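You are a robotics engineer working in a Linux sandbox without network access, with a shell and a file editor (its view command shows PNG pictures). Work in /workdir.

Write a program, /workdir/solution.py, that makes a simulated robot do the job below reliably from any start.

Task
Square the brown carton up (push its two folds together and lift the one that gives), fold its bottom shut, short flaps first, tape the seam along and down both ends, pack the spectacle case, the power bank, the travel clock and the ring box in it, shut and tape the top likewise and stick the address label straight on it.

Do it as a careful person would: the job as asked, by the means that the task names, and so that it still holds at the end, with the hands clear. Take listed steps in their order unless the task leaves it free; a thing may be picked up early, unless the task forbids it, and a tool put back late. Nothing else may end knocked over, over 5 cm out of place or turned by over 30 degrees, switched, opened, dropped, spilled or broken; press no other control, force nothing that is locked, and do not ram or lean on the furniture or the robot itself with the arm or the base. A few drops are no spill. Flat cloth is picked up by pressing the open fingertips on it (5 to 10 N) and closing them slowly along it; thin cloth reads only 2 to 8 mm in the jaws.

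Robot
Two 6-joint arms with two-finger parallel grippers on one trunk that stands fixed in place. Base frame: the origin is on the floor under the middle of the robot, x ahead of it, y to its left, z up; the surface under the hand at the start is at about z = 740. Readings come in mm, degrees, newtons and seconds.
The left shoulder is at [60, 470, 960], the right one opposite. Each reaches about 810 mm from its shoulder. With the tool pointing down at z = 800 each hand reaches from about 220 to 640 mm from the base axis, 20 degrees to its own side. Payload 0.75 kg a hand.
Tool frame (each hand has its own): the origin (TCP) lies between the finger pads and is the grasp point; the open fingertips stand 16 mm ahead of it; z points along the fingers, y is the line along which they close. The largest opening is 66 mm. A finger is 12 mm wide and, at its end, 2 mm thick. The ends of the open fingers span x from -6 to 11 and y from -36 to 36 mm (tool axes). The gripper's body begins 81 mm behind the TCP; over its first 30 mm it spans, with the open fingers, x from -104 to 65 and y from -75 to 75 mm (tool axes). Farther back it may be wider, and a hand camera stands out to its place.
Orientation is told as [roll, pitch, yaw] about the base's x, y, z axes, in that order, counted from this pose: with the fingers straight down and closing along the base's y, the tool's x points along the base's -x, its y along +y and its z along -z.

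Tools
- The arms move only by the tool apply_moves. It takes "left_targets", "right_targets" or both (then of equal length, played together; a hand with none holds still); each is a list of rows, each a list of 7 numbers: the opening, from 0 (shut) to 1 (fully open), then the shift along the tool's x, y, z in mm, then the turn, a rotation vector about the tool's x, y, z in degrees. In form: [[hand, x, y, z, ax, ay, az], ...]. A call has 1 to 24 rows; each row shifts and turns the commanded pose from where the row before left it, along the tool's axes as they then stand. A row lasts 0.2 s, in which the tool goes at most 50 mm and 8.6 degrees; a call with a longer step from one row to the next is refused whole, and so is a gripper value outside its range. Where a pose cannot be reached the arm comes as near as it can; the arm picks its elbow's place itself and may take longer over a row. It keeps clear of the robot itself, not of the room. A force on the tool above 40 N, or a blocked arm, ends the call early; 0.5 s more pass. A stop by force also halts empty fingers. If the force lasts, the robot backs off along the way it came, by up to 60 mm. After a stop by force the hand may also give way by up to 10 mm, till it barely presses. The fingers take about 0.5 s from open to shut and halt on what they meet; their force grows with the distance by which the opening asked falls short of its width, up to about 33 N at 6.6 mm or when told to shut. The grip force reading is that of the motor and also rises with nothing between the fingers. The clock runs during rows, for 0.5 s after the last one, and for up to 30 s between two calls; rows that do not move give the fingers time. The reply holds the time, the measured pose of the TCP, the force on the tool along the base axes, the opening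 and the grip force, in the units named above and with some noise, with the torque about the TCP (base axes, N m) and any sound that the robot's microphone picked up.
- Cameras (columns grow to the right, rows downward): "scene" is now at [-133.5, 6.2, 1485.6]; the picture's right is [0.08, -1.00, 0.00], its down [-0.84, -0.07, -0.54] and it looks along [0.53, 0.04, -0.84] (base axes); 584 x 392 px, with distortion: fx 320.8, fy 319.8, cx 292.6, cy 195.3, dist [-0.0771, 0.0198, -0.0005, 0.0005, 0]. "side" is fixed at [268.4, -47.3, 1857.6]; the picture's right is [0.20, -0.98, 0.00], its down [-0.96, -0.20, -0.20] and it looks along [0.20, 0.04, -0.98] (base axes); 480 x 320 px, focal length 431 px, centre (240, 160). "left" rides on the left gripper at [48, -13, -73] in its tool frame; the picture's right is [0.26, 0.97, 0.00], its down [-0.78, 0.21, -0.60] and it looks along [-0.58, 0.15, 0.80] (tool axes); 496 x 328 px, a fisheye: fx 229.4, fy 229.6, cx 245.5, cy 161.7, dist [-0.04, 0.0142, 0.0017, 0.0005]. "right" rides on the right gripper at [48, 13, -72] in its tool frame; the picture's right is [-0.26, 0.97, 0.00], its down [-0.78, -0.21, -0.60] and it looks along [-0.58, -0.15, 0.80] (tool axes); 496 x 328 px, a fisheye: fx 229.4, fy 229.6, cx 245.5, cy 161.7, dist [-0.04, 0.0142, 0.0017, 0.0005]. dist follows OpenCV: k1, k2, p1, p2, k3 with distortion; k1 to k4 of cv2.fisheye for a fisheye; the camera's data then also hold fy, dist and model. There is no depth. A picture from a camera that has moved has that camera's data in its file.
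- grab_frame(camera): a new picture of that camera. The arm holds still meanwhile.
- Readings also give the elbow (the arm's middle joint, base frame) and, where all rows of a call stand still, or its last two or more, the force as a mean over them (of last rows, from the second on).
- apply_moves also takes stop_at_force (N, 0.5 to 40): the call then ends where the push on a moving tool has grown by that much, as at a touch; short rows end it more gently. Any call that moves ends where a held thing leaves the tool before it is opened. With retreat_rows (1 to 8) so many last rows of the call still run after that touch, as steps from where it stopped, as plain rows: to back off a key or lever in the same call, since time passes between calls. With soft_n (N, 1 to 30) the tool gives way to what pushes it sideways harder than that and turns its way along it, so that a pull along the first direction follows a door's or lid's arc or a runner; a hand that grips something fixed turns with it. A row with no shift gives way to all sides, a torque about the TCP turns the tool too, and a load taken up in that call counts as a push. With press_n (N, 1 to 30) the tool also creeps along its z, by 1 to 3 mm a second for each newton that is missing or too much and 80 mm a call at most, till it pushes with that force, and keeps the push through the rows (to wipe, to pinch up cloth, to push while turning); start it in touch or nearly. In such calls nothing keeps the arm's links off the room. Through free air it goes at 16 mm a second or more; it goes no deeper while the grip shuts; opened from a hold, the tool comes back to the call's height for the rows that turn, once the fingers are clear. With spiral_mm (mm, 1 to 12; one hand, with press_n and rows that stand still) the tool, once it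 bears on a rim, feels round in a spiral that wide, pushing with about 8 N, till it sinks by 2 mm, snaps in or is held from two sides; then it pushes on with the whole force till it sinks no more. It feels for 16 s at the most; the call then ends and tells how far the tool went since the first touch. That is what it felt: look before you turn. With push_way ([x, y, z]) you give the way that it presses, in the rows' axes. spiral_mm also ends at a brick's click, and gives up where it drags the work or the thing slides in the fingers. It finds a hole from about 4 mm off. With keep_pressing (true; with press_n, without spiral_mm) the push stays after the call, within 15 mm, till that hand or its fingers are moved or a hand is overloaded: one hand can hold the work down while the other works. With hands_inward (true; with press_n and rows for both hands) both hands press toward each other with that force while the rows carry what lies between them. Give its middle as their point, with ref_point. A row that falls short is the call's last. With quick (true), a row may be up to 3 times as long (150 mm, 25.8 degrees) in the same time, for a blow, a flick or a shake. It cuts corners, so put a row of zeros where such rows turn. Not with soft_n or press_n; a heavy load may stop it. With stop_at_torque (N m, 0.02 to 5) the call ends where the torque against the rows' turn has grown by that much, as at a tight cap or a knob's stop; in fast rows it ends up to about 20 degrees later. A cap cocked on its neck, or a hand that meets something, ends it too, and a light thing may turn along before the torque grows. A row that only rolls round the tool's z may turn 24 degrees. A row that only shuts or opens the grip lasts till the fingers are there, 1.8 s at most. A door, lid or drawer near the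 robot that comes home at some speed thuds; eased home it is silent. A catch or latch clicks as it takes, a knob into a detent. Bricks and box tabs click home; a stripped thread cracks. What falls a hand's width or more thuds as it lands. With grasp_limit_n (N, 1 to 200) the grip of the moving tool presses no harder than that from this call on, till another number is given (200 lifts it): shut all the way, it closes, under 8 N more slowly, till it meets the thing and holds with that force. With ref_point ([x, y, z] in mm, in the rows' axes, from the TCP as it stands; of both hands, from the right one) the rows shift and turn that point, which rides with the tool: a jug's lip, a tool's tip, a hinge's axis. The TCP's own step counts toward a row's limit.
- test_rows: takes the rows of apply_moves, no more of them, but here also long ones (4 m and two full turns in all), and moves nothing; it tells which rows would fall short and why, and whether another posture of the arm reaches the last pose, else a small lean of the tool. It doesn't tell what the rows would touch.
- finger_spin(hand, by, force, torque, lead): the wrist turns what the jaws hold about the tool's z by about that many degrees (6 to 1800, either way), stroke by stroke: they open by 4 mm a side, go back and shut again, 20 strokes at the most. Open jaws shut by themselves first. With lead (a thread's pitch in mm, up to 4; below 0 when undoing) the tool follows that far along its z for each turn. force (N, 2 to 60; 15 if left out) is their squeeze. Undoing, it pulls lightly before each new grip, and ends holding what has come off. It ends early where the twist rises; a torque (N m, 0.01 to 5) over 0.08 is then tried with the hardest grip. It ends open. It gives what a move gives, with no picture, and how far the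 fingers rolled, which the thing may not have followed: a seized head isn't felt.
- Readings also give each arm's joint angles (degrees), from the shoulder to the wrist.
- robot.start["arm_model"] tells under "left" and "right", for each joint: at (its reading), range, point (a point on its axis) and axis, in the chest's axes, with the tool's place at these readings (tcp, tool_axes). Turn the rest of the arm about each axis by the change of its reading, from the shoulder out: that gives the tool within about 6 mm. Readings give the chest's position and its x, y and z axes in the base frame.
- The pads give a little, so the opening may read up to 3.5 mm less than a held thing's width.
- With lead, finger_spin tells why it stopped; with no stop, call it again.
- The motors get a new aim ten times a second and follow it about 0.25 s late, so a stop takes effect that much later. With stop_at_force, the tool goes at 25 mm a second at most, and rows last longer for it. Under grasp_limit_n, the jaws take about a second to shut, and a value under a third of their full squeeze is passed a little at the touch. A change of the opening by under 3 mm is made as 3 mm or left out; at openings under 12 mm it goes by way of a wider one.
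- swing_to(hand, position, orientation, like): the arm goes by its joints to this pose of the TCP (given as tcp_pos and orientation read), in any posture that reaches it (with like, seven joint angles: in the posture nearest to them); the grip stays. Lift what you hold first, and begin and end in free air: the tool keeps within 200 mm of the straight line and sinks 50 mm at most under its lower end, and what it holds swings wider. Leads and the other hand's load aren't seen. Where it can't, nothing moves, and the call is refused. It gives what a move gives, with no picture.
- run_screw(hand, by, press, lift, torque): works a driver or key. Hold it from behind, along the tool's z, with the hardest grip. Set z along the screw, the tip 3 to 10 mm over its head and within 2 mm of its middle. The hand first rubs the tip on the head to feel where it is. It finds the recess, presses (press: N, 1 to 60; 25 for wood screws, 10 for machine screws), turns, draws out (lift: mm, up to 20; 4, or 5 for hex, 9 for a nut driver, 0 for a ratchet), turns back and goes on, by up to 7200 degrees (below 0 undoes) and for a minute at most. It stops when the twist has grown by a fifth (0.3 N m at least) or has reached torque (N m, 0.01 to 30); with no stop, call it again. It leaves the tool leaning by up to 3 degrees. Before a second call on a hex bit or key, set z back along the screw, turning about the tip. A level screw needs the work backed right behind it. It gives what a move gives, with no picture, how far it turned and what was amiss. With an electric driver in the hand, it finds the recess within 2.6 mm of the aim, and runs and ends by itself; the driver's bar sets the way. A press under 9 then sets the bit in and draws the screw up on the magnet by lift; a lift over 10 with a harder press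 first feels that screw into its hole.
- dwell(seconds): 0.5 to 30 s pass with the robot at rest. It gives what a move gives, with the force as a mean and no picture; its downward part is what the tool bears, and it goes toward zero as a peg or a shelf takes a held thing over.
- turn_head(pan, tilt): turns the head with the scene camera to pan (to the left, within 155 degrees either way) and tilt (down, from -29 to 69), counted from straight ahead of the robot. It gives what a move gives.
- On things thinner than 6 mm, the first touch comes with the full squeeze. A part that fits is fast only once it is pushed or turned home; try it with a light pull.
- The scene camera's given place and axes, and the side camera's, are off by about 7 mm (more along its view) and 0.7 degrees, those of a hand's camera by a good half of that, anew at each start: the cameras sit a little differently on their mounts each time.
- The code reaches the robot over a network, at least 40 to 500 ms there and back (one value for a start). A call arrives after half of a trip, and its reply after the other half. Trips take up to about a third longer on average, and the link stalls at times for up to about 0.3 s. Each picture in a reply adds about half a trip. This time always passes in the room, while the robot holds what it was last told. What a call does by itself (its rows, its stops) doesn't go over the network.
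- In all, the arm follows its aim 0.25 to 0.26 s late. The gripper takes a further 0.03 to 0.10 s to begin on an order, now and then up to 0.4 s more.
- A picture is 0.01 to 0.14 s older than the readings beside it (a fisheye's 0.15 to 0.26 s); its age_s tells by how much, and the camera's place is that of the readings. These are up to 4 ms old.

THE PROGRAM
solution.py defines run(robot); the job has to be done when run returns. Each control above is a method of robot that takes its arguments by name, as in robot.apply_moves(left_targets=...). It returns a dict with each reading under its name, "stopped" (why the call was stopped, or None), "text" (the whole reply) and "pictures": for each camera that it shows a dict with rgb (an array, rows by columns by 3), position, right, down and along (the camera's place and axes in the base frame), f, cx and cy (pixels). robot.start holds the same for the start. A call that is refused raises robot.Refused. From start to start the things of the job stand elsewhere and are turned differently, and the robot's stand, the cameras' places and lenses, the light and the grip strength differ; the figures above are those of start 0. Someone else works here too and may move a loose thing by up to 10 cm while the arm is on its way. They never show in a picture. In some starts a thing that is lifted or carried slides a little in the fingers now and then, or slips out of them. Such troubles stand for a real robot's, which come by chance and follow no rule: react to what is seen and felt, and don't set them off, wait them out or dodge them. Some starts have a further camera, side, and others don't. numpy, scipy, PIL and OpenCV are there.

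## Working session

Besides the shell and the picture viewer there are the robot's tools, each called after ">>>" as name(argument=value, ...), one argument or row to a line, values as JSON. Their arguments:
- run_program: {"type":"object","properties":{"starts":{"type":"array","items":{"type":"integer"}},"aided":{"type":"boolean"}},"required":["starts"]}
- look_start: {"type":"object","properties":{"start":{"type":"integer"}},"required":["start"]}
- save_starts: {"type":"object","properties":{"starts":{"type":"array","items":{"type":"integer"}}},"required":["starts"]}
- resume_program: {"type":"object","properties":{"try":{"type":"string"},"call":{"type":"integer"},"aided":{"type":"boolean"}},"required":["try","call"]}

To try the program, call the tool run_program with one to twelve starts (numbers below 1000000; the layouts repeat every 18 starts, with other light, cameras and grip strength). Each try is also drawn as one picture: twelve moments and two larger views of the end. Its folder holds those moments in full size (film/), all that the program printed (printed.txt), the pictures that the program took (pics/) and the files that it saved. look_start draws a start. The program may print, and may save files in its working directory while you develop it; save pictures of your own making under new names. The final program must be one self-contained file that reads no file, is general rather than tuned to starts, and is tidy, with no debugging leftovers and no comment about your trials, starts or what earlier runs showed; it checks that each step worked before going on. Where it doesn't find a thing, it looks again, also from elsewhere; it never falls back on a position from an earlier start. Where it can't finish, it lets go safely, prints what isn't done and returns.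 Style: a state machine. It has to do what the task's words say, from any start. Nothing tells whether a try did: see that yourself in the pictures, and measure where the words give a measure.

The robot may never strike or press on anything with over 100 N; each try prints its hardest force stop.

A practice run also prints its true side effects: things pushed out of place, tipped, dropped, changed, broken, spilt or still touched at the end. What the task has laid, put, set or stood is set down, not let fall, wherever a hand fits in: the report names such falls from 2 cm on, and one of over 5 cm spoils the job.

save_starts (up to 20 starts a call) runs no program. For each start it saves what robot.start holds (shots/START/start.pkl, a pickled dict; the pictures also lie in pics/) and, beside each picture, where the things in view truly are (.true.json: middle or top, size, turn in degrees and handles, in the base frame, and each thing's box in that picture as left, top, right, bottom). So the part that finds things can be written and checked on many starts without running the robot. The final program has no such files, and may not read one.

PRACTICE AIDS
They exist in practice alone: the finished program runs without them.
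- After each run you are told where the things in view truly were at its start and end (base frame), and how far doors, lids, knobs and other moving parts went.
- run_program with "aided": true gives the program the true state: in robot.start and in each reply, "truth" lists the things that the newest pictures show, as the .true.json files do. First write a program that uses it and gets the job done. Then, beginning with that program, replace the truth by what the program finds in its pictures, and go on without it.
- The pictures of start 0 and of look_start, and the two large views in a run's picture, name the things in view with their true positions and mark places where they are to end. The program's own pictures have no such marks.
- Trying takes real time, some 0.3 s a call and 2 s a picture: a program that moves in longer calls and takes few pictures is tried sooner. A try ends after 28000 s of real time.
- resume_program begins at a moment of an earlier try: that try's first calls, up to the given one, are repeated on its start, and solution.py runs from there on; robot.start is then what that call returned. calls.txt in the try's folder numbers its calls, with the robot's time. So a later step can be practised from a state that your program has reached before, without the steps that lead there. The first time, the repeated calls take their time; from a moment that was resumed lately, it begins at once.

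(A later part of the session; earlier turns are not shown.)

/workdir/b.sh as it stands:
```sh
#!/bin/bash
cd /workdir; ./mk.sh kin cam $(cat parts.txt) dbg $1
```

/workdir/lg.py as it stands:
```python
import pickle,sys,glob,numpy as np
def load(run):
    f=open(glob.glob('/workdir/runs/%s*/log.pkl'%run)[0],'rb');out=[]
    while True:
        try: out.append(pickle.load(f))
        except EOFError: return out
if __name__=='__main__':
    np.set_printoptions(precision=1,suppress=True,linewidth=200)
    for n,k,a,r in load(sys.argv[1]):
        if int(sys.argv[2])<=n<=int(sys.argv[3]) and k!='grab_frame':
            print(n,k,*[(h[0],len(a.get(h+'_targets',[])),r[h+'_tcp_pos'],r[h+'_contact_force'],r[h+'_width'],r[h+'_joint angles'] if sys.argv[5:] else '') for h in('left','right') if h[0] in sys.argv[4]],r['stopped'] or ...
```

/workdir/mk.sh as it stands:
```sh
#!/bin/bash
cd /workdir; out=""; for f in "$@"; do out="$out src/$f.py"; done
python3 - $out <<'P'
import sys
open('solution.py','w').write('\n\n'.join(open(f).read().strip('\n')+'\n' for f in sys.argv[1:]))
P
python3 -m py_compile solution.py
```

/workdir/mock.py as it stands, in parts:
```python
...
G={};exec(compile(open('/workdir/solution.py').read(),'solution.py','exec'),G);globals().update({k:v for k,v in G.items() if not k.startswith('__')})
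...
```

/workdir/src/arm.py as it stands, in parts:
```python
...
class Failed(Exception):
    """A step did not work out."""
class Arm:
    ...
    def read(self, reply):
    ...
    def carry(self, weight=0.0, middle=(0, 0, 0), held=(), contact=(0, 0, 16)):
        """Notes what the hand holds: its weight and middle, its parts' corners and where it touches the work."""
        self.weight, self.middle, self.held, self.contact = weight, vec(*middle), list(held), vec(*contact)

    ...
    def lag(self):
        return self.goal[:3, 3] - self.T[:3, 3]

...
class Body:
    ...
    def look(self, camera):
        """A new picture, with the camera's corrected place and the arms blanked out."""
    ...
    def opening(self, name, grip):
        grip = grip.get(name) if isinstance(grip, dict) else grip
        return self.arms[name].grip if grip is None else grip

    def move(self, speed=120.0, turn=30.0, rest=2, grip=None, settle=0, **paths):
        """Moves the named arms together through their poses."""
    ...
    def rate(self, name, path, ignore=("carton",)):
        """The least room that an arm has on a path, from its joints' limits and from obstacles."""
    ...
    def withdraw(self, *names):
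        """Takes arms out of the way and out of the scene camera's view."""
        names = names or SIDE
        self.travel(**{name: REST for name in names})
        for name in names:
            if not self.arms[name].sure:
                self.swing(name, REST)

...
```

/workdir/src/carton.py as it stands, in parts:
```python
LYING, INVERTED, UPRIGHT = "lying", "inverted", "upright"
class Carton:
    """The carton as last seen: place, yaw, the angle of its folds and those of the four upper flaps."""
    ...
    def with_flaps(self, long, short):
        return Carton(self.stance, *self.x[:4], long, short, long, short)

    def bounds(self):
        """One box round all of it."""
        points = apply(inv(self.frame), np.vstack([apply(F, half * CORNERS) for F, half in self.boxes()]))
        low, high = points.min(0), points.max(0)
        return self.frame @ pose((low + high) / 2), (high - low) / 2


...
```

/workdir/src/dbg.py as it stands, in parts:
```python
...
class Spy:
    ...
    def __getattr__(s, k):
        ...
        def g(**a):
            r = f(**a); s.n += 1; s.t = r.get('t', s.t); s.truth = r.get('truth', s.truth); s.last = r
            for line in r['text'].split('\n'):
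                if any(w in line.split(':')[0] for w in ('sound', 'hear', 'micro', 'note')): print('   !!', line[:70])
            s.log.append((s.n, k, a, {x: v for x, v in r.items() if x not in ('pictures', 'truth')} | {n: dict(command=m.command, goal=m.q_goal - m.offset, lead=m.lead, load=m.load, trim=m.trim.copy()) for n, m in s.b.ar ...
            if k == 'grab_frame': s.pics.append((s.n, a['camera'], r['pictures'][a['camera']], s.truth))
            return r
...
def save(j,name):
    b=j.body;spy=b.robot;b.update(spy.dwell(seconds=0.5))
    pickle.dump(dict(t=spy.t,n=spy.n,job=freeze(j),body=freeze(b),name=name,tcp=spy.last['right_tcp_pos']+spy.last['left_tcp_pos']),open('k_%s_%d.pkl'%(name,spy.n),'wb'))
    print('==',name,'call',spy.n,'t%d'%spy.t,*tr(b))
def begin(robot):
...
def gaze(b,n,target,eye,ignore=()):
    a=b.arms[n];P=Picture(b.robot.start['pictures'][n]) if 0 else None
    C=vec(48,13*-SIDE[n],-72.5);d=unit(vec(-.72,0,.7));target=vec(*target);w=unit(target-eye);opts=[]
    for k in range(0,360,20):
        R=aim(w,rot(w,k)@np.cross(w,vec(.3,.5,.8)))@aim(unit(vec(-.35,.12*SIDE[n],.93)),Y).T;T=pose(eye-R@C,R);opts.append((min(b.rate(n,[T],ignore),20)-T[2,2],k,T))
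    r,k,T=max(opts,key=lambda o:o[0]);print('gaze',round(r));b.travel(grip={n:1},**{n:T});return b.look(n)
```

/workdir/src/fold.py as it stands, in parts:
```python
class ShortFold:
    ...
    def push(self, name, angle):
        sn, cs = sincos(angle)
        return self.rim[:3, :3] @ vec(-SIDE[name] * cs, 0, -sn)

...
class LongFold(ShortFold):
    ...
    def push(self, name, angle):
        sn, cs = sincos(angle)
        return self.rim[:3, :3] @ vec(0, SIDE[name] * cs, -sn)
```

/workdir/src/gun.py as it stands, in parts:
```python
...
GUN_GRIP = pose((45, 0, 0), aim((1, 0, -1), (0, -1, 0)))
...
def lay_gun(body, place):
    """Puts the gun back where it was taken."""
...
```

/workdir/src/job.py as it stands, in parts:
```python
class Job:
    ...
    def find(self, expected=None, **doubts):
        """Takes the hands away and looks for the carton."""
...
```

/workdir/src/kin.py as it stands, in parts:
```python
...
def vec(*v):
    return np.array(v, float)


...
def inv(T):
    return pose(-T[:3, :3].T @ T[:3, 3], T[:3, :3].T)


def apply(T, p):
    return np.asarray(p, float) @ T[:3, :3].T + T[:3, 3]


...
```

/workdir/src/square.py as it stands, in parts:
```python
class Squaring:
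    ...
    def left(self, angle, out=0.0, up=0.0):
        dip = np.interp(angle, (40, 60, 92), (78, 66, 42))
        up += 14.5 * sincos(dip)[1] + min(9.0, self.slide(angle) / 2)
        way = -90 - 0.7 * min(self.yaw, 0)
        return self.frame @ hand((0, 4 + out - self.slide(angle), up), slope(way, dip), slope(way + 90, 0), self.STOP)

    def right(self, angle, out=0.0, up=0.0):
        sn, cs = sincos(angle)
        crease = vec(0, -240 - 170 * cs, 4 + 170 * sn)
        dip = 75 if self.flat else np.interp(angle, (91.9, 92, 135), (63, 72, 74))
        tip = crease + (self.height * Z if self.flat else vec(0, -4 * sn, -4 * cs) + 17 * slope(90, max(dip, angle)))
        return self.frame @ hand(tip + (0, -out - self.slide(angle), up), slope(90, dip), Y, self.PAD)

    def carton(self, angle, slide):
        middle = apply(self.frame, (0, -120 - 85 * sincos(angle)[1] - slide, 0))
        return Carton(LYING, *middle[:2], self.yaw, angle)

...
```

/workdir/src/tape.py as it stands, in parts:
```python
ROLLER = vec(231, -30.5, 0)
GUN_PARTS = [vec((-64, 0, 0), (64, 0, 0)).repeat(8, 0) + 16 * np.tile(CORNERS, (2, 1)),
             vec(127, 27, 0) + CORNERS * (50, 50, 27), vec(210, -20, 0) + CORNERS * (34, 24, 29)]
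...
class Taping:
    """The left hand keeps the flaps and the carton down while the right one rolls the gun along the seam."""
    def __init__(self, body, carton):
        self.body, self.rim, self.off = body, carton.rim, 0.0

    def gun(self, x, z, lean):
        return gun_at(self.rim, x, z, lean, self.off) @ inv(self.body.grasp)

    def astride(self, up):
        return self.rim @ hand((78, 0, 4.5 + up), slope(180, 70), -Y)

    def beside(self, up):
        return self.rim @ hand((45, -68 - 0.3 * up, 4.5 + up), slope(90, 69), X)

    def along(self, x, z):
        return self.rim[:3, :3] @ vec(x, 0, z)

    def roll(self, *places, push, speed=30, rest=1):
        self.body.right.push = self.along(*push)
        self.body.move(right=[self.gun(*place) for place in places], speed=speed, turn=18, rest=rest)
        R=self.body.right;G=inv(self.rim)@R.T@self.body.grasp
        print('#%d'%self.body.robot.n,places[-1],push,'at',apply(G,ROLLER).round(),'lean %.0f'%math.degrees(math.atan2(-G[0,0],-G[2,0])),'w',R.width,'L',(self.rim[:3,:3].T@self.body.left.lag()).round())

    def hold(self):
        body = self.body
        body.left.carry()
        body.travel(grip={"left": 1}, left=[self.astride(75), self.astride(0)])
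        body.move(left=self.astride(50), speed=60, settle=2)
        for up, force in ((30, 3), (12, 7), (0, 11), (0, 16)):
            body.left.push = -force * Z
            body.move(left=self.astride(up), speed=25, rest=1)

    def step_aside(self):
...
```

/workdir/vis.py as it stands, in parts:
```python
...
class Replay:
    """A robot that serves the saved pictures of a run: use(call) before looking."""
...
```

View /workdir/v/m.png

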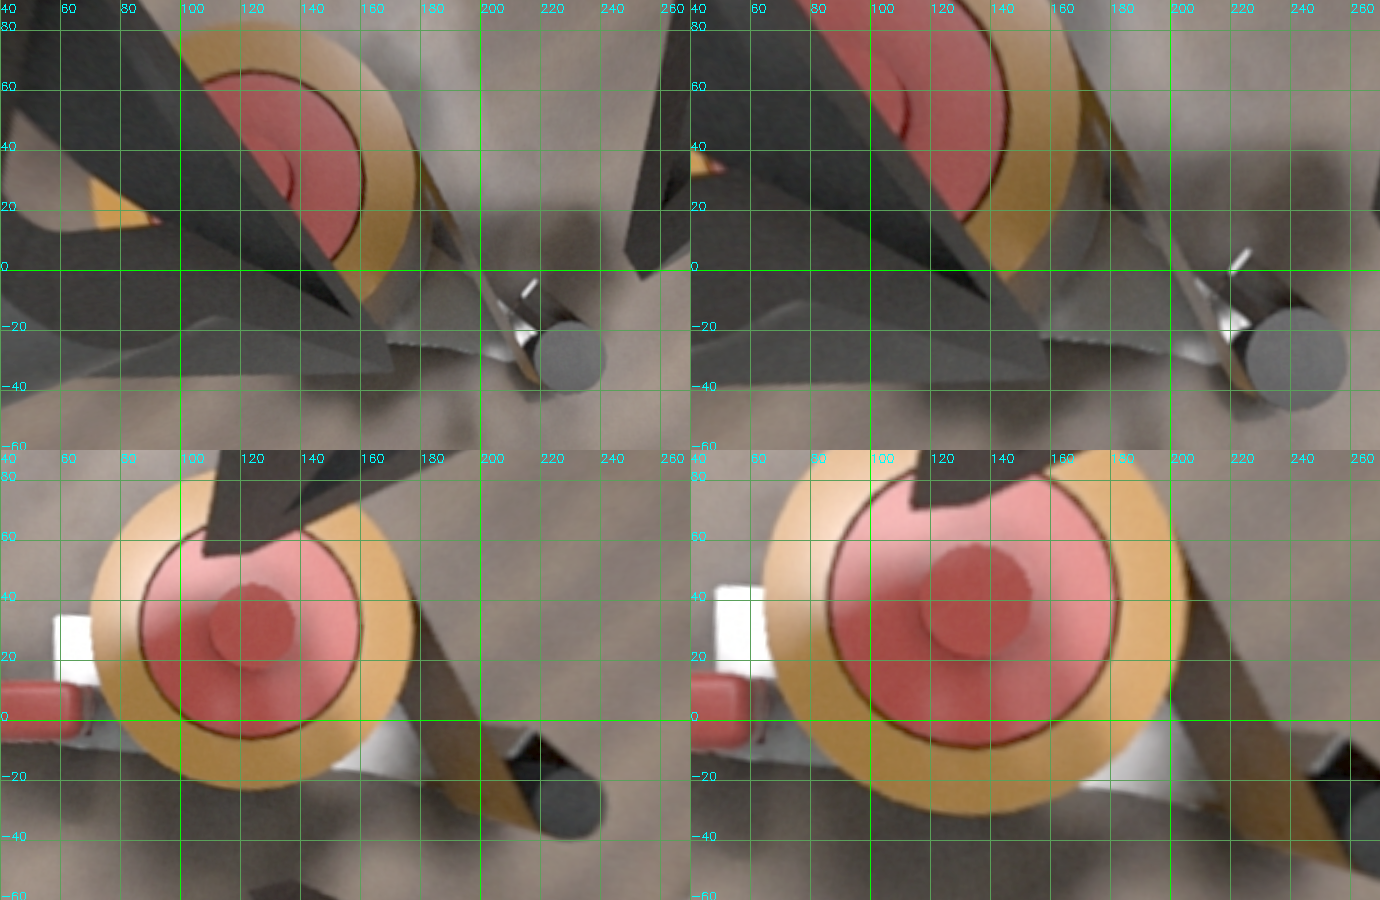

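```bash
cd /workdir; cat lg3.py; python3 lg3.py 074 | cut -c1-170; ls src_old; grep -n "roll\|gunpose\|lean" src_old/e2[01].py | cut -c1-220 | head -30; grep -h "heard\|!!" runs/047*/printed.txt | head
```

```text
from vis import *
import sys
for run in sys.argv[1:]:
  r=Replay(run);b=r.b;c=r.j.carton;m=b.right;pt=apply(inv(GUN_GRIP),ROLLER);Rm=c.rim[:3,:3]
  for n,k,a,x in r.log:
    if k=='apply_moves' and 'right_targets' in a and np.abs(x['right']['load']).max()>0:
        b.update(x);qc=m.nominal.ik(x['right']['command'],m.angles)[0]
        tau=(qc-m.angles)/GIVE-m.kin.effort(m.q,[(m.middle,4*Z)]);J=np.column_stack([m.kin.effort(m.q,[(pt,e)])-m.kin.effort(m.q,[]) for e in Rm.T]);W=GIVE/(PLAY+.15)
        F=np.linalg.lstsq(J*W[:,None],tau*W,rcond=None)[0]
        print(n,'at',apply(inv(c.rim)@m.T,pt).round(),'ff',(Rm.T@x['right']['load']).round(),'est',F.round(1),'read',(-Rm.T@m.force-4*Z).round(),x['right_width'],x['right_grip_force'],'rip'*x['text'].count('rip,')+'rip'*('heard: rip' in x['text']))
236 at [-133.    3.  -54.] ff [5. 0. 0.] est [4.3 0.8 4.4] read [ 9.  8. -3.] 21.8 26.5 
237 at [-133.    2.  -22.] ff [5. 0. 2.] est [ 4.9  6.1 13.6] read [5. 0. 8.] 21.8 26.9 
238 at [-121.   -2.   12.] ff [5. 0. 2.] est [ 1.4 -1.5 -4.6] read [ -8. -17.   8.] 21.8 26.3 
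239 at [-112.   -2.   13.] ff [ 5.  0. -3.] est [0.2 3.1 3.8] read [10. 16. -5.] 21.8 26.8 rip
240 at [-109.    2.   12.] ff [ 3. -0. -8.] est [-0.1  0.4 -0.7] read [ 9. 16. -8.] 21.8 27.0 
241 at [-62.   4.  13.] ff [  2.  -0. -10.] est [0.8 2.2 1.6] read [  7.  16. -10.] 21.8 27.2 rip
242 at [-12.   3.  13.] ff [  2.  -0. -10.] est [1.3 4.9 3.7] read [  4.  17. -10.] 21.8 26.6 rip
arm.py
cam.py
dbg.py
e1.py
e10.py
e11.py
e12.py
e13.py
e14.py
e15.py
e16.py
e17.py
e18.py
e19.py
e2.py
e20.py
e21.py
e22.py
e23.py
e24.py
e25.py
e26.py
e3.py
e4.py
e5.py
e6.py
e7.py
e8.py
e9.py
kin.py
see.py
steps.py
src_old/e20.py:5:    P=lambda x,z,lean=0:B@gun_at(vec(x,6,z),X,lean)@grip
src_old/e20.py:11:    G=gunpose((357,-474,771),(1,1,0),Z);up=lambda T,d:pose(T[:3,3]+d*Z,T[:3,:3])
src_old/e21.py:10:    hold_and_gun(b,B,gunpose((357,-474,769),(1,1,0),Z))
src_old/e21.py:12:    P=lambda x,z,lean=0:B@gun_at(vec(x,0,z),X,lean)@GRIP
   !! 226 heard: rip
   !! 228 heard: rip
   !! 232 heard: rip
   !! 236 heard: rip
   !! 238 heard: rip
   !! 259 heard: snap
```

```bash
cd /workdir; cat > a1.py <<'E'
from vis import *
r=Replay('074');print([(k,os.path.basename(f),r.log[r.grabs[k]][0]) for k,f in enumerate(r.files)])
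r2=Replay('075');print([(k,os.path.basename(f),r2.log[r2.grabs[k]][0]) for k,f in enumerate(r2.files)])
g=lambda f,k=1.3:cv2.resize((255*(cv2.imread(f)/255.)**.7).astype('uint8'),None,fx=k,fy=k,interpolation=cv2.INTER_CUBIC)
a=g(r.files[0]);s=g(r2.files[0],3)[500:500+a.shape[0],700:700+a.shape[1]]
cv2.imwrite('v/m.png',np.hstack([a,s]))
E
python3 a1.py; python3 lg3.py 075 | cut -c1-150; python3 lg.py 047 222 240 r | cut -c1-160
```

```text
[(0, '266_right.png', 221), (1, '267_scene.png', 222), (2, '289_scene.png', 243), (3, '291_right.png', 245), (4, '297_left.png', 251)]
[(0, '309_scene.png', 261), (1, '316_scene.png', 268), (2, '319_scene.png', 271), (3, '336_right.png', 287), (4, '340_left.png', 291), (5, '343_scene.png', 294)]
253 at [49.  1. 14.] ff [  0.  -0. -10.] est [ 1.4  3.6 -4.8] read [ 2.  7. -7.] 21.8 26.8 riprip
254 at [111.   4.  14.] ff [  0.  -0. -10.] est [ 0.5  1.5 -8. ] read [ 2. -5. -6.] 21.8 27.5 riprip
255 at [131.   8.   1.] ff [ 0.  0. -9.] est [-1.1  1.3  3.5] read [  7. -15.   6.] 21.8 26.2 
257 at [123.   8.  -0.] ff [-6.  0. -7.] est [0.1 1.6 4.6] read [ 11. -13.   5.] 22.3 26.8 rip
258 at [123.   7.  -4.] ff [-9. -0. -2.] est [-1.6 -0.7  3.5] read [ 10. -14.   2.] 22.6 26.9 
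259 at [123.   4. -29.] ff [-9. -0. -1.] est [-1.3 -1.8  2.6] read [-4.  2. -5.] 22.6 26.9 
260 at [124.   4. -58.] ff [-9. -0. -1.] est [-1.5 -1.8  1.6] read [-4.  2. -4.] 22.3 26.6 
263 at [128.   3. -61.] ff [-5. -0.  0.] est [-3.9  1.3 -1.4] read [-15.  15.   0.] 22.6 26.7 
264 at [136.  -0. -56.] ff [-5. -0.  0.] est [-6.4 -1.4 -5.2] read [-14.  12.  -3.] 22.3 27.0 
265 at [141.  -2. -51.] ff [-5. -0.  0.] est [-7.5 -1.9 -8.3] read [-14.  12.  -6.] 22.3 27.0 
266 at [145.  -4. -45.] ff [-5. -0.  0.] est [-8.4  0.4 -9.9] read [-14.  11. -11.] 22.6 27.1 
267 at [146. -11. -46.] ff [-5. -0.  0.] est [ -9.1  -6.1 -25.6] read [-11.   2. -19.] 22.6 26.5 Traceback (most recent call last):
  File "/workdir/lg.py", line 9, in <module>
    for n,k,a,r in load(sys.argv[1]):
                   ~~~~^^^^^^^^^^^^^
  File "/workdir/lg.py", line 3, in load
    f=open(glob.glob('/workdir/runs/%s*/log.pkl'%run)[0],'rb');out=[]
           ~~~~~~~~~~~~~~~~~~~~~~~~~~~~~~~~~~~~~~~~~~^^^
IndexError: list index out of range
```

View /workdir/v/m.png

```text
The path /workdir/v/m.png does not exist. Please provide a valid path.
```

```bash
cd /workdir; sed -i 's/^import os;os.path.exists.*/import os,sys;sys.argv[0].startswith("lg") or os.path.exists("\/workdir\/v\/m.png") and os.remove("\/workdir\/v\/m.png")/' vis.py; python3 a1.py >/dev/null; cat runs/047*/printed.txt | cut -c1-200 | head -40
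```

```text
resumed /workdir/runs/045_start10/ck_start_221.pkl
#223 t498 -140 -55 [92.6, 90.0, 89.6, 90.3] [408.5 -74. ] 133 [  0.   2. -21.] F[-3.  3. 17.] [-1. -2.  4.] F[16.  7. -0.]
#225 t500 -112 -55 [92.6, 90.0, 89.6, 90.3] [408.5 -74. ] 133 [  1.   2. -21.] F[-3.  4. 18.] [-7.  8.  2.] F[18.  4.  0.]
   !! 226 heard: rip
#227 t502 -112 -40 [92.6, 90.0, 89.6, 90.3] [406. -72.] 132 [  1.   2. -21.] F[-3.  5. 18.] [-5.  7.  5.] F[  4.  -3. -13.]
   !! 228 heard: rip
#229 t504 -112 -15 [92.6, 90.0, 89.6, 90.3] [406. -72.] 132 [  1.   2. -21.] F[-3.  4. 17.] [-7.  7.  4.] F[  4.  -4. -13.]
#231 t506 -112 0 [92.6, 90.0, 89.6, 90.3] [406. -72.] 132 [  1.   2. -21.] F[-3.  4. 17.] [-7.  7.  1.] F[  3.  -4. -12.]
   !! 232 heard: rip
#233 t507 -108 0 [92.6, 90.0, 89.6, 90.3] [406. -72.] 132 [  1.   2. -21.] F[-3.  4. 17.] [-6.  7. -4.] F[17.  4.  4.]
#235 t509 -95 -3 [92.6, 90.0, 89.6, 90.3] [406. -72.] 132 [  1.   2. -21.] F[-3.  4. 17.] [-10.  11.  -8.] F[17.  1.  6.]
   !! 236 heard: rip
#237 t513 -70 -3 [92.6, 90.4, 90.3, 90.3] [406. -72.] 132 [  0.   2. -21.] F[-3.  3. 16.] [  1.  -1. -14.] F[-7. -9. -4.]
   !! 238 heard: rip
#239 t515 -60 -3 [92.6, 90.4, 90.3, 90.3] [406. -72.] 132 [  0.   2. -21.] F[-3.  4. 17.] [  2.  -2. -15.] F[-4. -9. -4.]
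#242 t517 lift 8 [92.6, 90.4, 90.3, 90.3] [406. -72.] 132 [  0.   2. -21.] F[-3.  4. 17.] [ 6. -5. -5.] F[ -8. -12. -12.]
#245 t519 lift 16 [92.6, 90.4, 90.3, 90.3] [406. -72.] 132 [  0.   2. -21.] F[-3.  4. 17.] [ 5. -4. -6.] F[ -9. -11. -12.]
#248 t521 lift 22 [92.6, 90.4, 90.3, 90.3] [406. -72.] 132 [  0.   2. -21.] F[-3.  3. 17.] [ 4. -4. -5.] F[ -8. -12. -12.]
#251 t523 lift 28 [92.6, 90.4, 90.3, 90.3] [406. -72.] 132 [  0.   2. -21.] F[-3.  3. 17.] [ 4. -3. -5.] F[ -8. -12. -13.]
#254 t524 lift 34 [92.6, 90.4, 90.3, 90.3] [406. -72.] 132 [  0.   2. -21.] F[-3.  4. 17.] [ 4. -3. -6.] F[ -8. -12. -13.]
#257 t526 lift 45 [92.6, 90.4, 90.2, 90.3] [406. -72.] 132 [  0.   2. -21.] F[-3.  3. 17.] [ 4. -3. -6.] F[ -8. -13. -13.]
   !! 259 heard: snap
```

View /workdir/v/m.png

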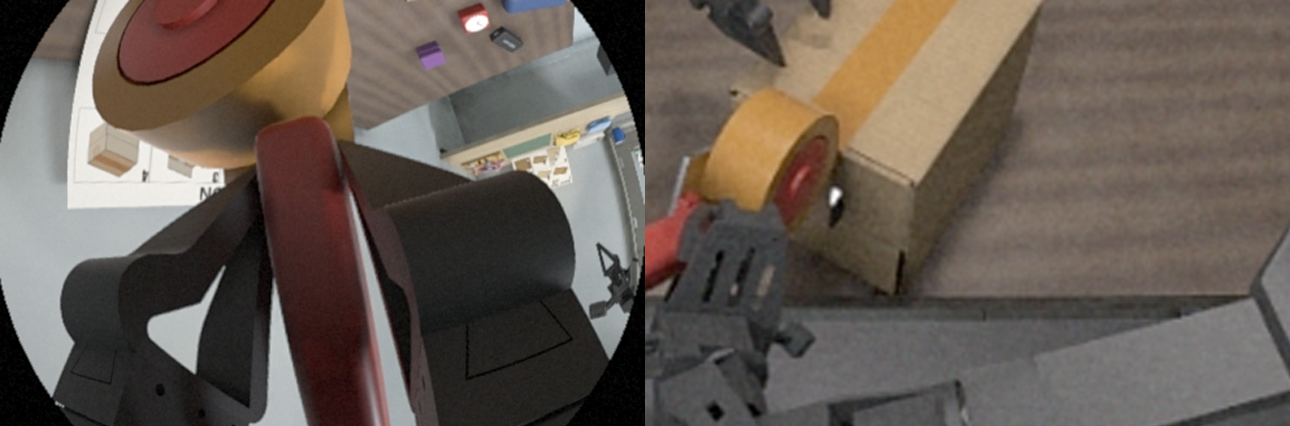

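```bash
cd /workdir
python3 - <<'E'
import re
s=open('/workdir/src/tape.py').read()
s=s.replace("ROLLER = vec(231, -30.5, 0)","ROLLER = vec(232, -31, 0)")
a=s.index("    def roll(");b=s.index("    def hold(")
s=s[:a]+'''    def roller(self):
        return apply(inv(self.rim) @ self.body.right.T @ self.body.grasp, ROLLER)

    def roll(self, *places, push, speed=30, rest=1):
        """Rolls through these places with this push, which the left hand answers."""
        body = self.body
        body.right.push = self.along(*push)
        body.left.push = self.along(-0.7 * push[0], -16)
        body.move(left=body.left.goal, right=[self.gun(*place) for place in places], speed=speed, turn=18, rest=rest)
        R=self.body.right;G=inv(self.rim)@R.T@self.body.grasp
        print('#%d'%self.body.robot.n,np.round(places[-1]),push,'at',self.roller().round(),'lean %.0f'%math.degrees(math.atan2(-G[0,0],-G[2,0])),'w',R.width,'L',(self.rim[:3,:3].T@self.body.left.lag()).round(),*re.findall('rip|snap',' '.join(re.findall('heard:.*',body.robot.last['text']))))

'''+s[b:]
open('/workdir/src/tape.py','w').write(s)
s=open('/workdir/src/dbg.py').read()
s=s.replace("""if any(w in line.split(':')[0] for w in ('sound', 'hear', 'micro', 'note')): print""","""if any(w in line.split(':')[0] for w in ('sound', 'hear', 'micro', 'note')) and 'rip' not in line: print""")
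open('/workdir/src/dbg.py','w').write(s)
E
cat > src/e35.py <<'E'
def peek(b,n,c,side):
    gaze(b,n,apply(c.rim,(side*124,0,-25)),apply(c.rim,(side*250,0,110)))
def run(robot):
    j,s=begin(robot);b=j.body;L,R=b.left,b.right;c=j.carton;w=Taping(b,c);w.off=0;R.contact=apply(b.grasp,ROLLER)
    x=-136.5
    w.roll((x,-58,0),push=(0,0),speed=15)
    for f in(4,8,8):
        w.roll((x,-58,0),push=(f,0),rest=3);x=w.roller()[0]
    w.roll((x,-32,0),push=(8,0),speed=20)
    w.roll((x,-8,0),push=(8,-2),speed=20)
    w.roll((x+2,4,2),push=(6,-7),speed=15)
    w.roll((-121,13,6),push=(2,-10),speed=15)
    w.roll((-20,13,8),push=(.5,-10))
    w.step_aside()
    w.roll((110,13,12),push=(0,-10))
    w.roll((116,13,35),push=(-1,-10),speed=20);save(j,'edge')
    w.roll((124,8,50),push=(-6,-7),speed=15)
    w.roll((125,-4,56),push=(-9,-2),speed=15);x=w.roller()[0]
    w.roll((x,-10,58),push=(-9,0),speed=15);x=w.roller()[0]
    w.roll((x,-30,58),push=(-9,0),speed=20)
    w.roll((x,-52,58),push=(-9,0),speed=20);b.look('scene');save(j,'down')
    for l,x in((44,130),(34,136),(26,140),(18,143)): w.roll((x,-50,l),push=(-4,0))
    w.roll((165,-50,18),push=(0,0))
    w.roll((185,-30,18),(190,60,16),push=(0,0))
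    L.push=np.zeros(3);b.move(left=[w.beside(0),w.beside(60)],speed=50);b.obstacles['carton']=c.with_flaps(90,90).bounds();b.withdraw('left')
    R.held=[apply(b.grasp,p) for p in GUN_PARTS];b.look('right');lay_gun(b,(463.8,-442.7,50.6))
    peek(b,'right',c,-1);j.find(c.with_flaps(90,90));save(j,'flip')
E
./b.sh e35; python3 mock.py 074_start12 234 | cut -c1-150
```

```text
resumed 074_start12/k_wall_234.pkl 0.5
#235 [-136.  -58.    0.] (0, 0) at [-136.    0.  -57.] lean 0 w 2.5 L [ 1.  1. -3.]
#236 [-136.  -58.    0.] (4, 0) at [-136.    0.  -57.] lean 0 w 2.5 L [ 2.  1. -5.]
#237 [-136.  -58.    0.] (8, 0) at [-136.    0.  -58.] lean -0 w 2.5 L [ 2.  1. -5.]
#238 [-136.  -58.    0.] (8, 0) at [-136.    0.  -58.] lean -0 w 2.5 L [ 2.  1. -5.]
#239 [-136.  -32.    0.] (8, 0) at [-136.    1.  -32.] lean 0 w 2.5 L [ 2.  1. -5.]
#240 [-136.   -8.    0.] (8, -2) at [-137.    1.   -8.] lean 0 w 2.5 L [ 2.  1. -5.]
#241 [-134.    4.    2.] (6, -7) at [-134.    0.    4.] lean 2 w 2.5 L [ 1.  1. -4.]
#242 [-121   13    6] (2, -10) at [-121.   -0.   13.] lean 6 w 2.5 L [ 1.  1. -4.]
#243 [-20  13   8] (0.5, -10) at [-20.  -0.  13.] lean 8 w 2.5 L [ 1.  1. -4.]
#249 [110  13  12] (0, -10) at [110.   0.  13.] lean 12 w 2.5 L [1. 1. 1.]
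#250 [116  13  35] (-1, -10) at [116.   0.  13.] lean 35 w 2.5 L [1. 1. 1.]
== edge call 251 t623 2 ([353, 62, 742], -79, 0)
#252 [124   8  50] (-6, -7) at [123.   1.   8.] lean 50 w 2.5 L [1. 1. 1.]
#253 [125  -4  56] (-9, -2) at [124.   1.  -4.] lean 56 w 2.5 L [1. 1. 1.]
#254 [124. -10.  58.] (-9, 0) at [123.   1. -10.] lean 58 w 2.5 L [1. 1. 1.]
#255 [123. -30.  58.] (-9, 0) at [123.   1. -30.] lean 58 w 2.5 L [1. 1. 1.]
#256 [123. -52.  58.] (-9, 0) at [123.   1. -52.] lean 58 w 2.5 L [1. 1. 1.]
== down call 258 t636 2 ([353, 62, 742], -79, 0)
#259 [130 -50  44] (-4, 0) at [130.   0. -50.] lean 44 w 2.5 L [1. 1. 1.]
#260 [136 -50  34] (-4, 0) at [136.   0. -50.] lean 34 w 2.5 L [1. 1. 1.]
#261 [140 -50  26] (-4, 0) at [140.   0. -50.] lean 26 w 2.5 L [1. 1. 1.]
#262 [143 -50  18] (-4, 0) at [143.   0. -50.] lean 18 w 2.5 L [1. 1. 1.]
#263 [165 -50  18] (0, 0) at [165.   0. -50.] lean 18 w 2.5 L [1. 1. 1.]
#264 [190  60  16] (0, 0) at [190.   0.  60.] lean 16 w 2.5 L [1. 1. 1.]
gaze 10
  see 397 -56 148 90 1.00/110
== flip call 285 t699 2 ([353, 62, 742], -79, 0)
mock done t=700 calls=53
```

>>> resume_program(
  try="074_start12",
  call=234,
  aided=true,
)

```text
start 12: the program ran to its end; ended at 724 s after 51 calls; force stops 0; side effects: none; picture: runs/077_start12/film.png
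truly, at the start (base frame, mm): brown carton middle [353.0, 62.0, 742.0], turned -79.0 degrees; spectacle case middle [350.0, 266.0, 757.0], turned -17.0 degrees; brown carton inside top [309.0, 54.0, 828.0], turned -79.0 degrees; power bank middle [438.0, 388.0, 751.0], turned -66.0 degrees; travel clock middle [487.0, 261.0, 753.0], turned 83.0 degrees; ring box middle [609.0, 309.0, 757.0], turned 79.0 degrees; address label middle [725.0, -362.0, 815.0], turned -100.0 degrees; brown carton back bottom flap middle [293.0, -122.0, 752.0], turned to 0.0 degrees (shut 90.0, open 0.0); brown carton front bottom flap middle [261.0, 45.0, 742.0], turned to 0.0 degrees (shut 90.0, open 0.0); brown carton back wall middle [385.0, -105.0, 752.0], turned to 178.0 degrees (shut 90.0, open 0.0); brown carton left bottom flap middle [258.0, 80.0, 749.0], turned to 0.0 degrees (shut 90.0, open 0.0); brown carton left wall middle [347.0, 97.0, 749.0], turned to 2.0 degrees (shut 90.0, open 0.0); brown carton back top flap middle [477.0, -87.0, 752.0], turned to 0.0 degrees (shut 90.0, open 0.0); brown carton front top flap middle [445.0, 80.0, 742.0], turned to 0.0 degrees (shut 90.0, open 0.0); brown carton left top flap middle [435.0, 113.0, 749.0], turned to 0.0 degrees (shut 90.0, open 0.0); red tape gun middle [503.0, -365.0, 769.0], turned 50.0 degrees
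truly, at the end (base frame, mm): brown carton middle [391.0, -78.0, 876.0], turned -61.0 degrees; spectacle case middle [350.0, 266.0, 757.0], turned -17.0 degrees; brown carton inside top [466.0, -35.0, 921.0], turned -61.0 degrees; power bank middle [438.0, 388.0, 751.0], turned -66.0 degrees; travel clock middle [487.0, 261.0, 753.0], turned 83.0 degrees; ring box middle [609.0, 309.0, 757.0], turned 79.0 degrees; address label middle [725.0, -362.0, 815.0], turned -100.0 degrees
truly, parts that move: brown carton back bottom flap turns from 90 (shut) to 0 (open) degrees: 0 at the start, 0 to 90.3 on the way, 53.5 at the end; brown carton front bottom flap turns from 90 (shut) to 0 (open) degrees: 0 at the start, 0 to 90.3 on the way, 52.4 at the end; brown carton back wall turns from 90 (shut) to 0 (open) degrees: 178 at the start, 89 to 178 on the way, 89.2 at the end; brown carton left bottom flap turns from 90 (shut) to 0 (open) degrees: 0 at the start, 0 to 94 on the way, 89.8 at the end; brown carton left wall turns from 90 (shut) to 0 (open) degrees: 2 at the start, 2 to 91 on the way, 90.8 at the end; brown carton back top flap turns from 90 (shut) to 0 (open) degrees: 0 at the start, 0 to 2 on the way, 2 at the end; brown carton front top flap turns from 90 (shut) to 0 (open) degrees: 0 at the start, -1.4 to 1.6 on the way, -0.3 at the end; brown carton left top flap turns from 90 (shut) to 0 (open) degrees: 0 at the start, 0 to 0 on the way, -0 at the end
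resumed 074_start12/k_wall_234.pkl 0.4
#235 [-136.  -58.    0.] (0, 0) at [-137.    1.  -62.] lean -0 w 21.8 L [-1.  2. -2.]
#236 [-136.  -58.    0.] (4, 0) at [-135.    1.  -63.] lean -0 w 21.8 L [-1.  3. -2.]
#237 [-135.  -58.    0.] (8, 0) at [-124.   -1.  -63.] lean -1 w 22.6 L [-0.  2. -2.]
#238 [-124.  -58.    0.] (8, 0) at [-119.   -0.  -64.] lean -0 w 23.2 L [-0.  2. -2.]
#239 [-119.  -32.    0.] (8, 0) at [-118.    3.  -41.] lean 1 w 23.2 L [-0.  2. -2.] rip
#240 [-119.   -8.    0.] (8, -2) at [-116.    4.  -17.] lean 1 w 23.5 L [-0.  2. -2.] rip
#241 [-117.    4.    2.] (6, -7) at [-116.    7.  -17.] lean 2 w 23.5 L [-1.  2. -2.] rip
#242 [-121   13    6] (2, -10) at [-120.    6.  -10.] lean 5 w 22.9 L [-1.  2. -2.] rip
   !! heard: snap
#243 [-20  13   8] (0.5, -10) at [-19.   1.   8.] lean 8 w 21.8 L [-4. -2. -2.] snap
#249 [110  13  12] (0, -10) at [112.   8.  -0.] lean 12 w 21.8 L [-3.  0.  5.]
#250 [116  13  35] (-1, -10) at [122.   5.  -2.] lean 33 w 21.8 L [-3.  0.  5.]
== edge call 251 t630 90.9 ([387, -80, 876], -61, 90)
#252 [124   8  50] (-6, -7) at [116.   6.  -3.] lean 49 w 21.8 L [-5. -1.  5.]
#253 [125  -4  56] (-9, -2) at [107.   3.  -2.] lean 57 w 21.8 L [-8. -2.  7.]
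#254 [107. -10.  58.] (-9, 0) at [83.  2. -8.] lean 59 w 21.8 L [-8. -2.  7.]
#255 [ 83. -30.  58.] (-9, 0) at [ 58.   3. -29.] lean 60 w 21.8 L [-8. -2.  7.]
#256 [ 83. -52.  58.] (-9, 0) at [ 57.   2. -47.] lean 60 w 21.8 L [-8. -2.  7.]
== down call 258 t647 90.8 ([384, -79, 876], -60, 90)
#259 [130 -50  44] (-4, 0) at [117.   1. -53.] lean 45 w 21.8 L [-6. -2.  7.]
#260 [136 -50  34] (-4, 0) at [123.   0. -53.] lean 35 w 21.8 L [-6. -2.  7.]
#261 [140 -50  26] (-4, 0) at [126.   0. -53.] lean 27 w 21.8 L [-6. -2.  7.]
#262 [143 -50  18] (-4, 0) at [129.   0. -54.] lean 19 w 21.8 L [-5. -1.  6.]
#263 [165 -50  18] (0, 0) at [167.  -0. -51.] lean 18 w 21.8 L [-2.  1.  5.]
#264 [190  60  16] (0, 0) at [192.  -1.  58.] lean 16 w 21.8 L [-2.  1.  5.]
gaze 10
  see 472 -34 120 88 0.64/79
== flip call 285 t723  ([391, -78, 876], -61, 90)
```

```bash
cd /workdir
cat > a1.py <<'E'
from vis import *
r=Replay('077','074');b=r.b;b.grasp=inv(GUN_GRIP);b.right.held=[]
for st in(INVERTED,UPRIGHT):
  for B in((400,-55,148),(420,-55,148),(440,-55,148),(420,-55,140),(420,-35,140),(440,-35,132)):
    c=Carton(st,*B);w=Taping(b,c);out=[]
    for l0 in(-25,-40,-50):
        out.append(round(b.rate('right',[w.gun(-170,30,l0),w.gun(-150,-60,l0),w.gun(-120,-60,l0),w.gun(-120,0,l0),w.gun(-120,14,0),w.gun(120,14,15)])))
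    for l1 in(55,62,70):
        out.append(round(b.rate('right',[w.gun(-120,14,0),w.gun(120,14,15),w.gun(130,0,l1),w.gun(120,-45,l1)])))
    b.left.carry();print(st,B,out,round(b.rate('left',[w.astride(75),w.astride(0),w.beside(35),w.beside(0)])))
E
python3 a1.py
```

```text
inverted (400, -55, 148) [-23, -49, -62, 38, 33, 27] 31
inverted (420, -55, 148) [-41, -68, -82, 39, 33, 28] 20
inverted (440, -55, 148) [-59, -86, -101, 32, 32, 28] 6
inverted (420, -55, 140) [2, -19, -29, 25, 18, 12] 1
inverted (420, -35, 140) [-2, -20, -30, 6, -1, -8] 13
inverted (440, -35, 132) [23, 13, 6, -43, -52, -61] -23
upright (400, -55, 148) [9, -25, -44, 31, 26, 6] 27
upright (420, -55, 148) [-9, -44, -64, 32, 26, 6] 24
upright (440, -55, 148) [-28, -63, -84, 32, 26, 6] 20
upright (420, -55, 140) [31, 7, -10, 21, 15, 6] 18
upright (420, -35, 140) [30, 5, -11, 16, 9, -2] 22
upright (440, -35, 132) [36, 24, 15, -25, -39, -53] 0
```

```bash
cd /workdir; cat > a1.py <<'E'
from vis import *
r=Replay('077','074');b=r.b;b.grasp=inv(GUN_GRIP);b.right.held=[]
for st in(INVERTED,UPRIGHT):
  for B in((400,-55,148),(400,-55,143),(385,-55,148)):
    c=Carton(st,*B);w=Taping(b,c);out=[]
    for l0 in(-10,-20,-30,-40):
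        out.append([round(b.rate('right',[w.gun(-125,z,l0)])) for z in(-60,0)])
    for l1 in(55,62,70):
        out.append(round(b.rate('right',[w.gun(-120,14,0),w.gun(120,14,15),w.gun(130,0,l1),w.gun(120,-45,l1)])))
    b.left.carry();print(st,B,out,round(b.rate('left',[w.astride(75),w.astride(0),w.beside(35),w.beside(0)])))
E
python3 a1.py
```

```text
inverted (400, -55, 148) [[45, 44], [37, 27], [27, 9], [10, -7], 38, 33, 27] 31
inverted (400, -55, 143) [[49, 50], [43, 43], [35, 35], [26, 22], 31, 26, 19] 22
inverted (385, -55, 148) [[48, 48], [40, 40], [31, 23], [21, 7], 38, 33, 26] 34
upright (400, -55, 148) [[41, 44], [33, 36], [24, 27], [13, 15], 31, 26, 6] 27
upright (400, -55, 143) [[41, 48], [39, 42], [30, 34], [21, 25], 25, 19, 6] 24
upright (385, -55, 148) [[44, 47], [36, 39], [27, 31], [17, 21], 31, 25, 6] 29
```

```bash
cd /workdir; python3 - <<'E'
s=open('/workdir/src/tape.py').read()
a=s.index("    def roller(");b=s.index("    def hold(")
s=s[:a]+'''    def roller(self):
        """Where the roller is read to be, and how far the gun's twist in the jaws has taken it from there."""
        arm = self.body.right
        gun = inv(self.rim) @ arm.T @ self.body.grasp
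        back = gun[:3, 1] * -np.sign(arm.push @ self.rim[:3, :3] @ gun[:3, 1])
        return apply(gun, ROLLER)[::2], 12.5 * max(0.0, arm.width - self.width) * back[::2]

    def roll(self, *places, push=(0, 0), speed=30, rest=1):
        """Rolls through these places with this push, which the left hand answers."""
        body = self.body
        body.right.push, body.left.push = self.along(*push), self.along(-0.7 * push[0], -16)
        body.move(left=body.left.goal, right=[self.gun(*place) for place in places], speed=speed, turn=20, rest=rest)
        self.heard += re.findall("rip|snap", " ".join(re.findall("heard:.*", body.robot.last["text"])))
        print('#%d'%body.robot.n,np.round(places[-1]),push,*np.round(self.roller()),'L',(self.rim[:3,:3].T@body.left.lag()).round(),*self.heard);self.heard=[]

    def wall(self, side, lean, heights):
        """Presses the roller on an end wall and rolls it through these heights, feeling for the wall all the way."""
        x, slack = side * 136.5, 0.0
        for z, force in [(heights[0], f) for f in (4, 8)] + [(z, 8) for z in heights]:
            self.roll((x, z + slack, lean), push=(-side * force, 0), speed=20, rest=2)
            read, twist = self.roller()
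            x, slack = read[0], slack + 0.7 * (z - read[1] - twist[1])
            if abs(x + twist[0] - side * 136.5) > 16:
                raise Failed("the roller did not meet the wall")

'''+s[b:]
s=s.replace("self.body, self.rim, self.off = body, carton.rim, 0.0","self.body, self.rim, self.off = body, carton.rim, 0.0\n        self.width, self.heard = body.right.width, []")
open('/workdir/src/tape.py','w').write(s)
E
cat > src/e35.py <<'E'
def peek(b,n,c,side):
    gaze(b,n,apply(c.rim,(side*124,0,-25)),apply(c.rim,(side*250,0,110)))
def run(robot):
    j,s=begin(robot);b=j.body;L,R=b.left,b.right;c=j.carton;w=Taping(b,c);w.off=0;R.contact=apply(b.grasp,ROLLER)
    w.roll((-150,-54,-20),(-137,-54,-20),speed=15)
    w.wall(-1,-20,(-54,-30,-12,-1))
    w.roll((-136,0,-20),push=(1,0),speed=20)
    w.roll((-132,10,-12),(-121,14,0),push=(0,-2),speed=15)
    w.roll((-120,13,5),push=(0,-10),rest=3)
    w.roll((-20,13,8),push=(.5,-10))
    w.step_aside()
    w.roll((121,13,12),push=(0,-10),rest=2);save(j,'edge')
    w.roll((122,14,30),push=(0,-2),speed=15)
    w.roll((131,11,48),(135,1,60),push=(-1,-1),speed=15)
    w.wall(1,60,(-3,-18,-36,-54));b.look('scene');save(j,'down')
    for l,x in((44,134),(34,137),(26,141),(18,144)): w.roll((x,-52,l),push=(-3,0))
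    w.roll((165,-52,18))
    w.roll((185,-30,18),(190,60,16))
    L.push=np.zeros(3);b.move(left=[w.beside(0),w.beside(60)],speed=50);b.obstacles['carton']=c.with_flaps(90,90).bounds();b.withdraw('left')
    R.held=[apply(b.grasp,p) for p in GUN_PARTS];b.look('right');lay_gun(b,(463.8,-442.7,50.6))
    peek(b,'right',c,-1);j.find(c.with_flaps(90,90));save(j,'flip')
E
./b.sh e35; python3 mock.py 074_start12 234 | cut -c1-150 | grep -v "^#"
```

```text
resumed 074_start12/k_wall_234.pkl 0.5
== edge call 254 t630 2 ([353, 62, 742], -79, 0)
== down call 265 t653 2 ([353, 62, 742], -79, 0)
gaze 10
  see 397 -56 148 90 1.00/110
== flip call 292 t717 2 ([353, 62, 742], -79, 0)
mock done t=717 calls=60
```

>>> resume_program(
  try="074_start12",
  call=234,
)

```text
start 12: the program crashed; ended at 662 s after 26 calls; force stops 0; side effects: parcel back bottom is still touched; parcel gun is still touched; picture: runs/078_start12/film.png
truly, at the start (base frame, mm): brown carton middle [353.0, 62.0, 742.0], turned -79.0 degrees; spectacle case middle [350.0, 266.0, 757.0], turned -17.0 degrees; brown carton inside top [309.0, 54.0, 828.0], turned -79.0 degrees; power bank middle [438.0, 388.0, 751.0], turned -66.0 degrees; travel clock middle [487.0, 261.0, 753.0], turned 83.0 degrees; ring box middle [609.0, 309.0, 757.0], turned 79.0 degrees; address label middle [725.0, -362.0, 815.0], turned -100.0 degrees; brown carton back bottom flap middle [293.0, -122.0, 752.0], turned to 0.0 degrees (shut 90.0, open 0.0); brown carton front bottom flap middle [261.0, 45.0, 742.0], turned to 0.0 degrees (shut 90.0, open 0.0); brown carton back wall middle [385.0, -105.0, 752.0], turned to 178.0 degrees (shut 90.0, open 0.0); brown carton left bottom flap middle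 [258.0, 80.0, 749.0], turned to 0.0 degrees (shut 90.0, open 0.0); brown carton left wall middle [347.0, 97.0, 749.0], turned to 2.0 degrees (shut 90.0, open 0.0); brown carton back top flap middle [477.0, -87.0, 752.0], turned to 0.0 degrees (shut 90.0, open 0.0); brown carton front top flap middle [445.0, 80.0, 742.0], turned to 0.0 degrees (shut 90.0, open 0.0); brown carton left top flap middle [435.0, 113.0, 749.0], turned to 0.0 degrees (shut 90.0, open 0.0); red tape gun middle [503.0, -365.0, 769.0], turned 50.0 degrees
truly, at the end (base frame, mm): brown carton middle [347.0, -135.0, 876.0], turned -32.0 degrees; spectacle case middle [350.0, 266.0, 757.0], turned -17.0 degrees; brown carton inside top [393.0, -61.0, 921.0], turned -32.0 degrees; power bank middle [438.0, 388.0, 751.0], turned -66.0 degrees; travel clock middle [487.0, 261.0, 753.0], turned 83.0 degrees; ring box middle [609.0, 309.0, 757.0], turned 79.0 degrees; address label middle [725.0, -362.0, 815.0], turned -100.0 degrees; brown carton back bottom flap middle [410.0, -21.0, 927.0], turned to 90.1 degrees (shut 90.0, open 0.0); red tape gun middle [204.0, 43.0, 1035.0], turned -64.0 degrees; brown carton back wall middle [433.0, 16.0, 876.0], turned to 87.9 degrees (shut 90.0, open 0.0); brown carton left bottom flap middle [324.0, -17.0, 923.0], turned to 89.8 degrees (shut 90.0, open 0.0); brown carton left wall middle [286.0, 5.0, 876.0], turned to 92.1 degrees (shut 90.0, open 0.0); brown carton front bottom flap middle [370.0, -98.0, 927.0], turned to 90.0 degrees (shut 90.0, open 0.0); brown carton right bottom flap middle [456.0, -103.0, 923.0], turned to 89.8 degrees (shut 90.0, open 0.0); brown carton back top flap middle [433.0, 16.0, 783.0], turned to -0.8 degrees (shut 90.0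, open 0.0); brown carton left top flap middle [286.0, 5.0, 787.0], turned to -0.0 degrees (shut 90.0, open 0.0)
truly, parts that move: brown carton back bottom flap turns from 90 (shut) to 0 (open) degrees: 0 at the start, 0 to 90.3 on the way, 90.1 at the end; brown carton front bottom flap turns from 90 (shut) to 0 (open) degrees: 0 at the start, 0 to 90.3 on the way, 90 at the end; brown carton back wall turns from 90 (shut) to 0 (open) degrees: 178 at the start, 87.9 to 178 on the way, 87.9 at the end; brown carton left bottom flap turns from 90 (shut) to 0 (open) degrees: 0 at the start, 0 to 90.2 on the way, 89.8 at the end; brown carton left wall turns from 90 (shut) to 0 (open) degrees: 2 at the start, 2 to 92.1 on the way, 92.1 at the end; brown carton back top flap turns from 90 (shut) to 0 (open) degrees: 0 at the start, -0.8 to 0 on the way, -0.8 at the end; brown carton front top flap turns from 90 (shut) to 0 (open) degrees: 0 at the start, 0 to 1.8 on the way, 1.8 at the end; brown carton left top flap turns from 90 (shut) to 0 (open) degrees: 0 at the start, 0 to 0 on the way, -0 at the end
resumed 074_start12/k_wall_234.pkl 0.4
#236 [-137  -54  -20] (0, 0) [-137.  -59.] [0. 0.] L [-1.  2. -2.]
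#237 [-136.  -54.  -20.] (4, 0) [-135.  -58.] [-0. -0.] L [-1.  2. -2.]
#238 [-135.  -51.  -20.] (8, 0) [-122.  -54.] [-9. -4.] L [-0.  2. -2.]
#239 [-122.  -48.  -20.] (8, 0) [-119.  -53.] [-16.  -6.] L [-0.  2. -2.]
#240 [-119.  -21.  -20.] (8, 0) [-118.  -30.] [-20.  -7.] L [-0.  2. -2.] rip
#241 [-118.    2.  -20.] (8, 0) [-117.   -6.] [-24.  -8.] L [-0.  2. -2.] rip
#242 [-117.   14.  -20.] (8, 0) [-108.   16.] [-23.  -9.] L [-0.  2. -2.] rip
#243 [-136    0  -20] (1, 0) [-133.    0.] [-0. -0.] L [-0.  2. -2.]
#245 [-121   14    0] (0, -2) [-126.    8.] [-0.  0.] L [-1.  2. -2.]
#246 [-120   13    5] (0, -10) [-134.   -6.] [-0.  0.] L [-1.  2. -2.]
#247 [-20  13   8] (0.5, -10) [-19.   7.] [-0.  0.] L [-4. -2. -2.] rip snap
#253 [121  13  12] (0, -10) [122.   8.] [-0.  0.] L [-0.  2.  0.]
== edge call 254 t641  None
#255 [122  14  30] (0, -2) [126.  12.] [-0.  0.] L [-0.  2. -0.]
#257 [135   1  60] (-1, -1) [138.  -3.] [-0.  0.] L [-0.  2.  0.]
#258 [136.  -3.  60.] (-4, 0) [133.  -3.] [ 0. -0.] L [-1.  2.  0.]
#259 [133.  -3.  60.] (-8, 0) [120.  -5.] [ 1. -2.] L [-1.  2. -0.]
#260 [120.  -0.  60.] (-8, 0) [110.  -0.] [ 5. -9.] L [-1.  2. -0.]
Traceback (most recent call last):
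  File "solution.py", line 1485, in run
    w.wall(1,60,(-3,-18,-36,-54));b.look('scene');save(j,'down')
    ~~~~~~^^^^^^^^^^^^^^^^^^^^^^^
  File "solution.py", line 1284, in wall
    raise Failed("the roller did not meet the wall")
<run_path>.Failed: the roller did not meet the wall
```

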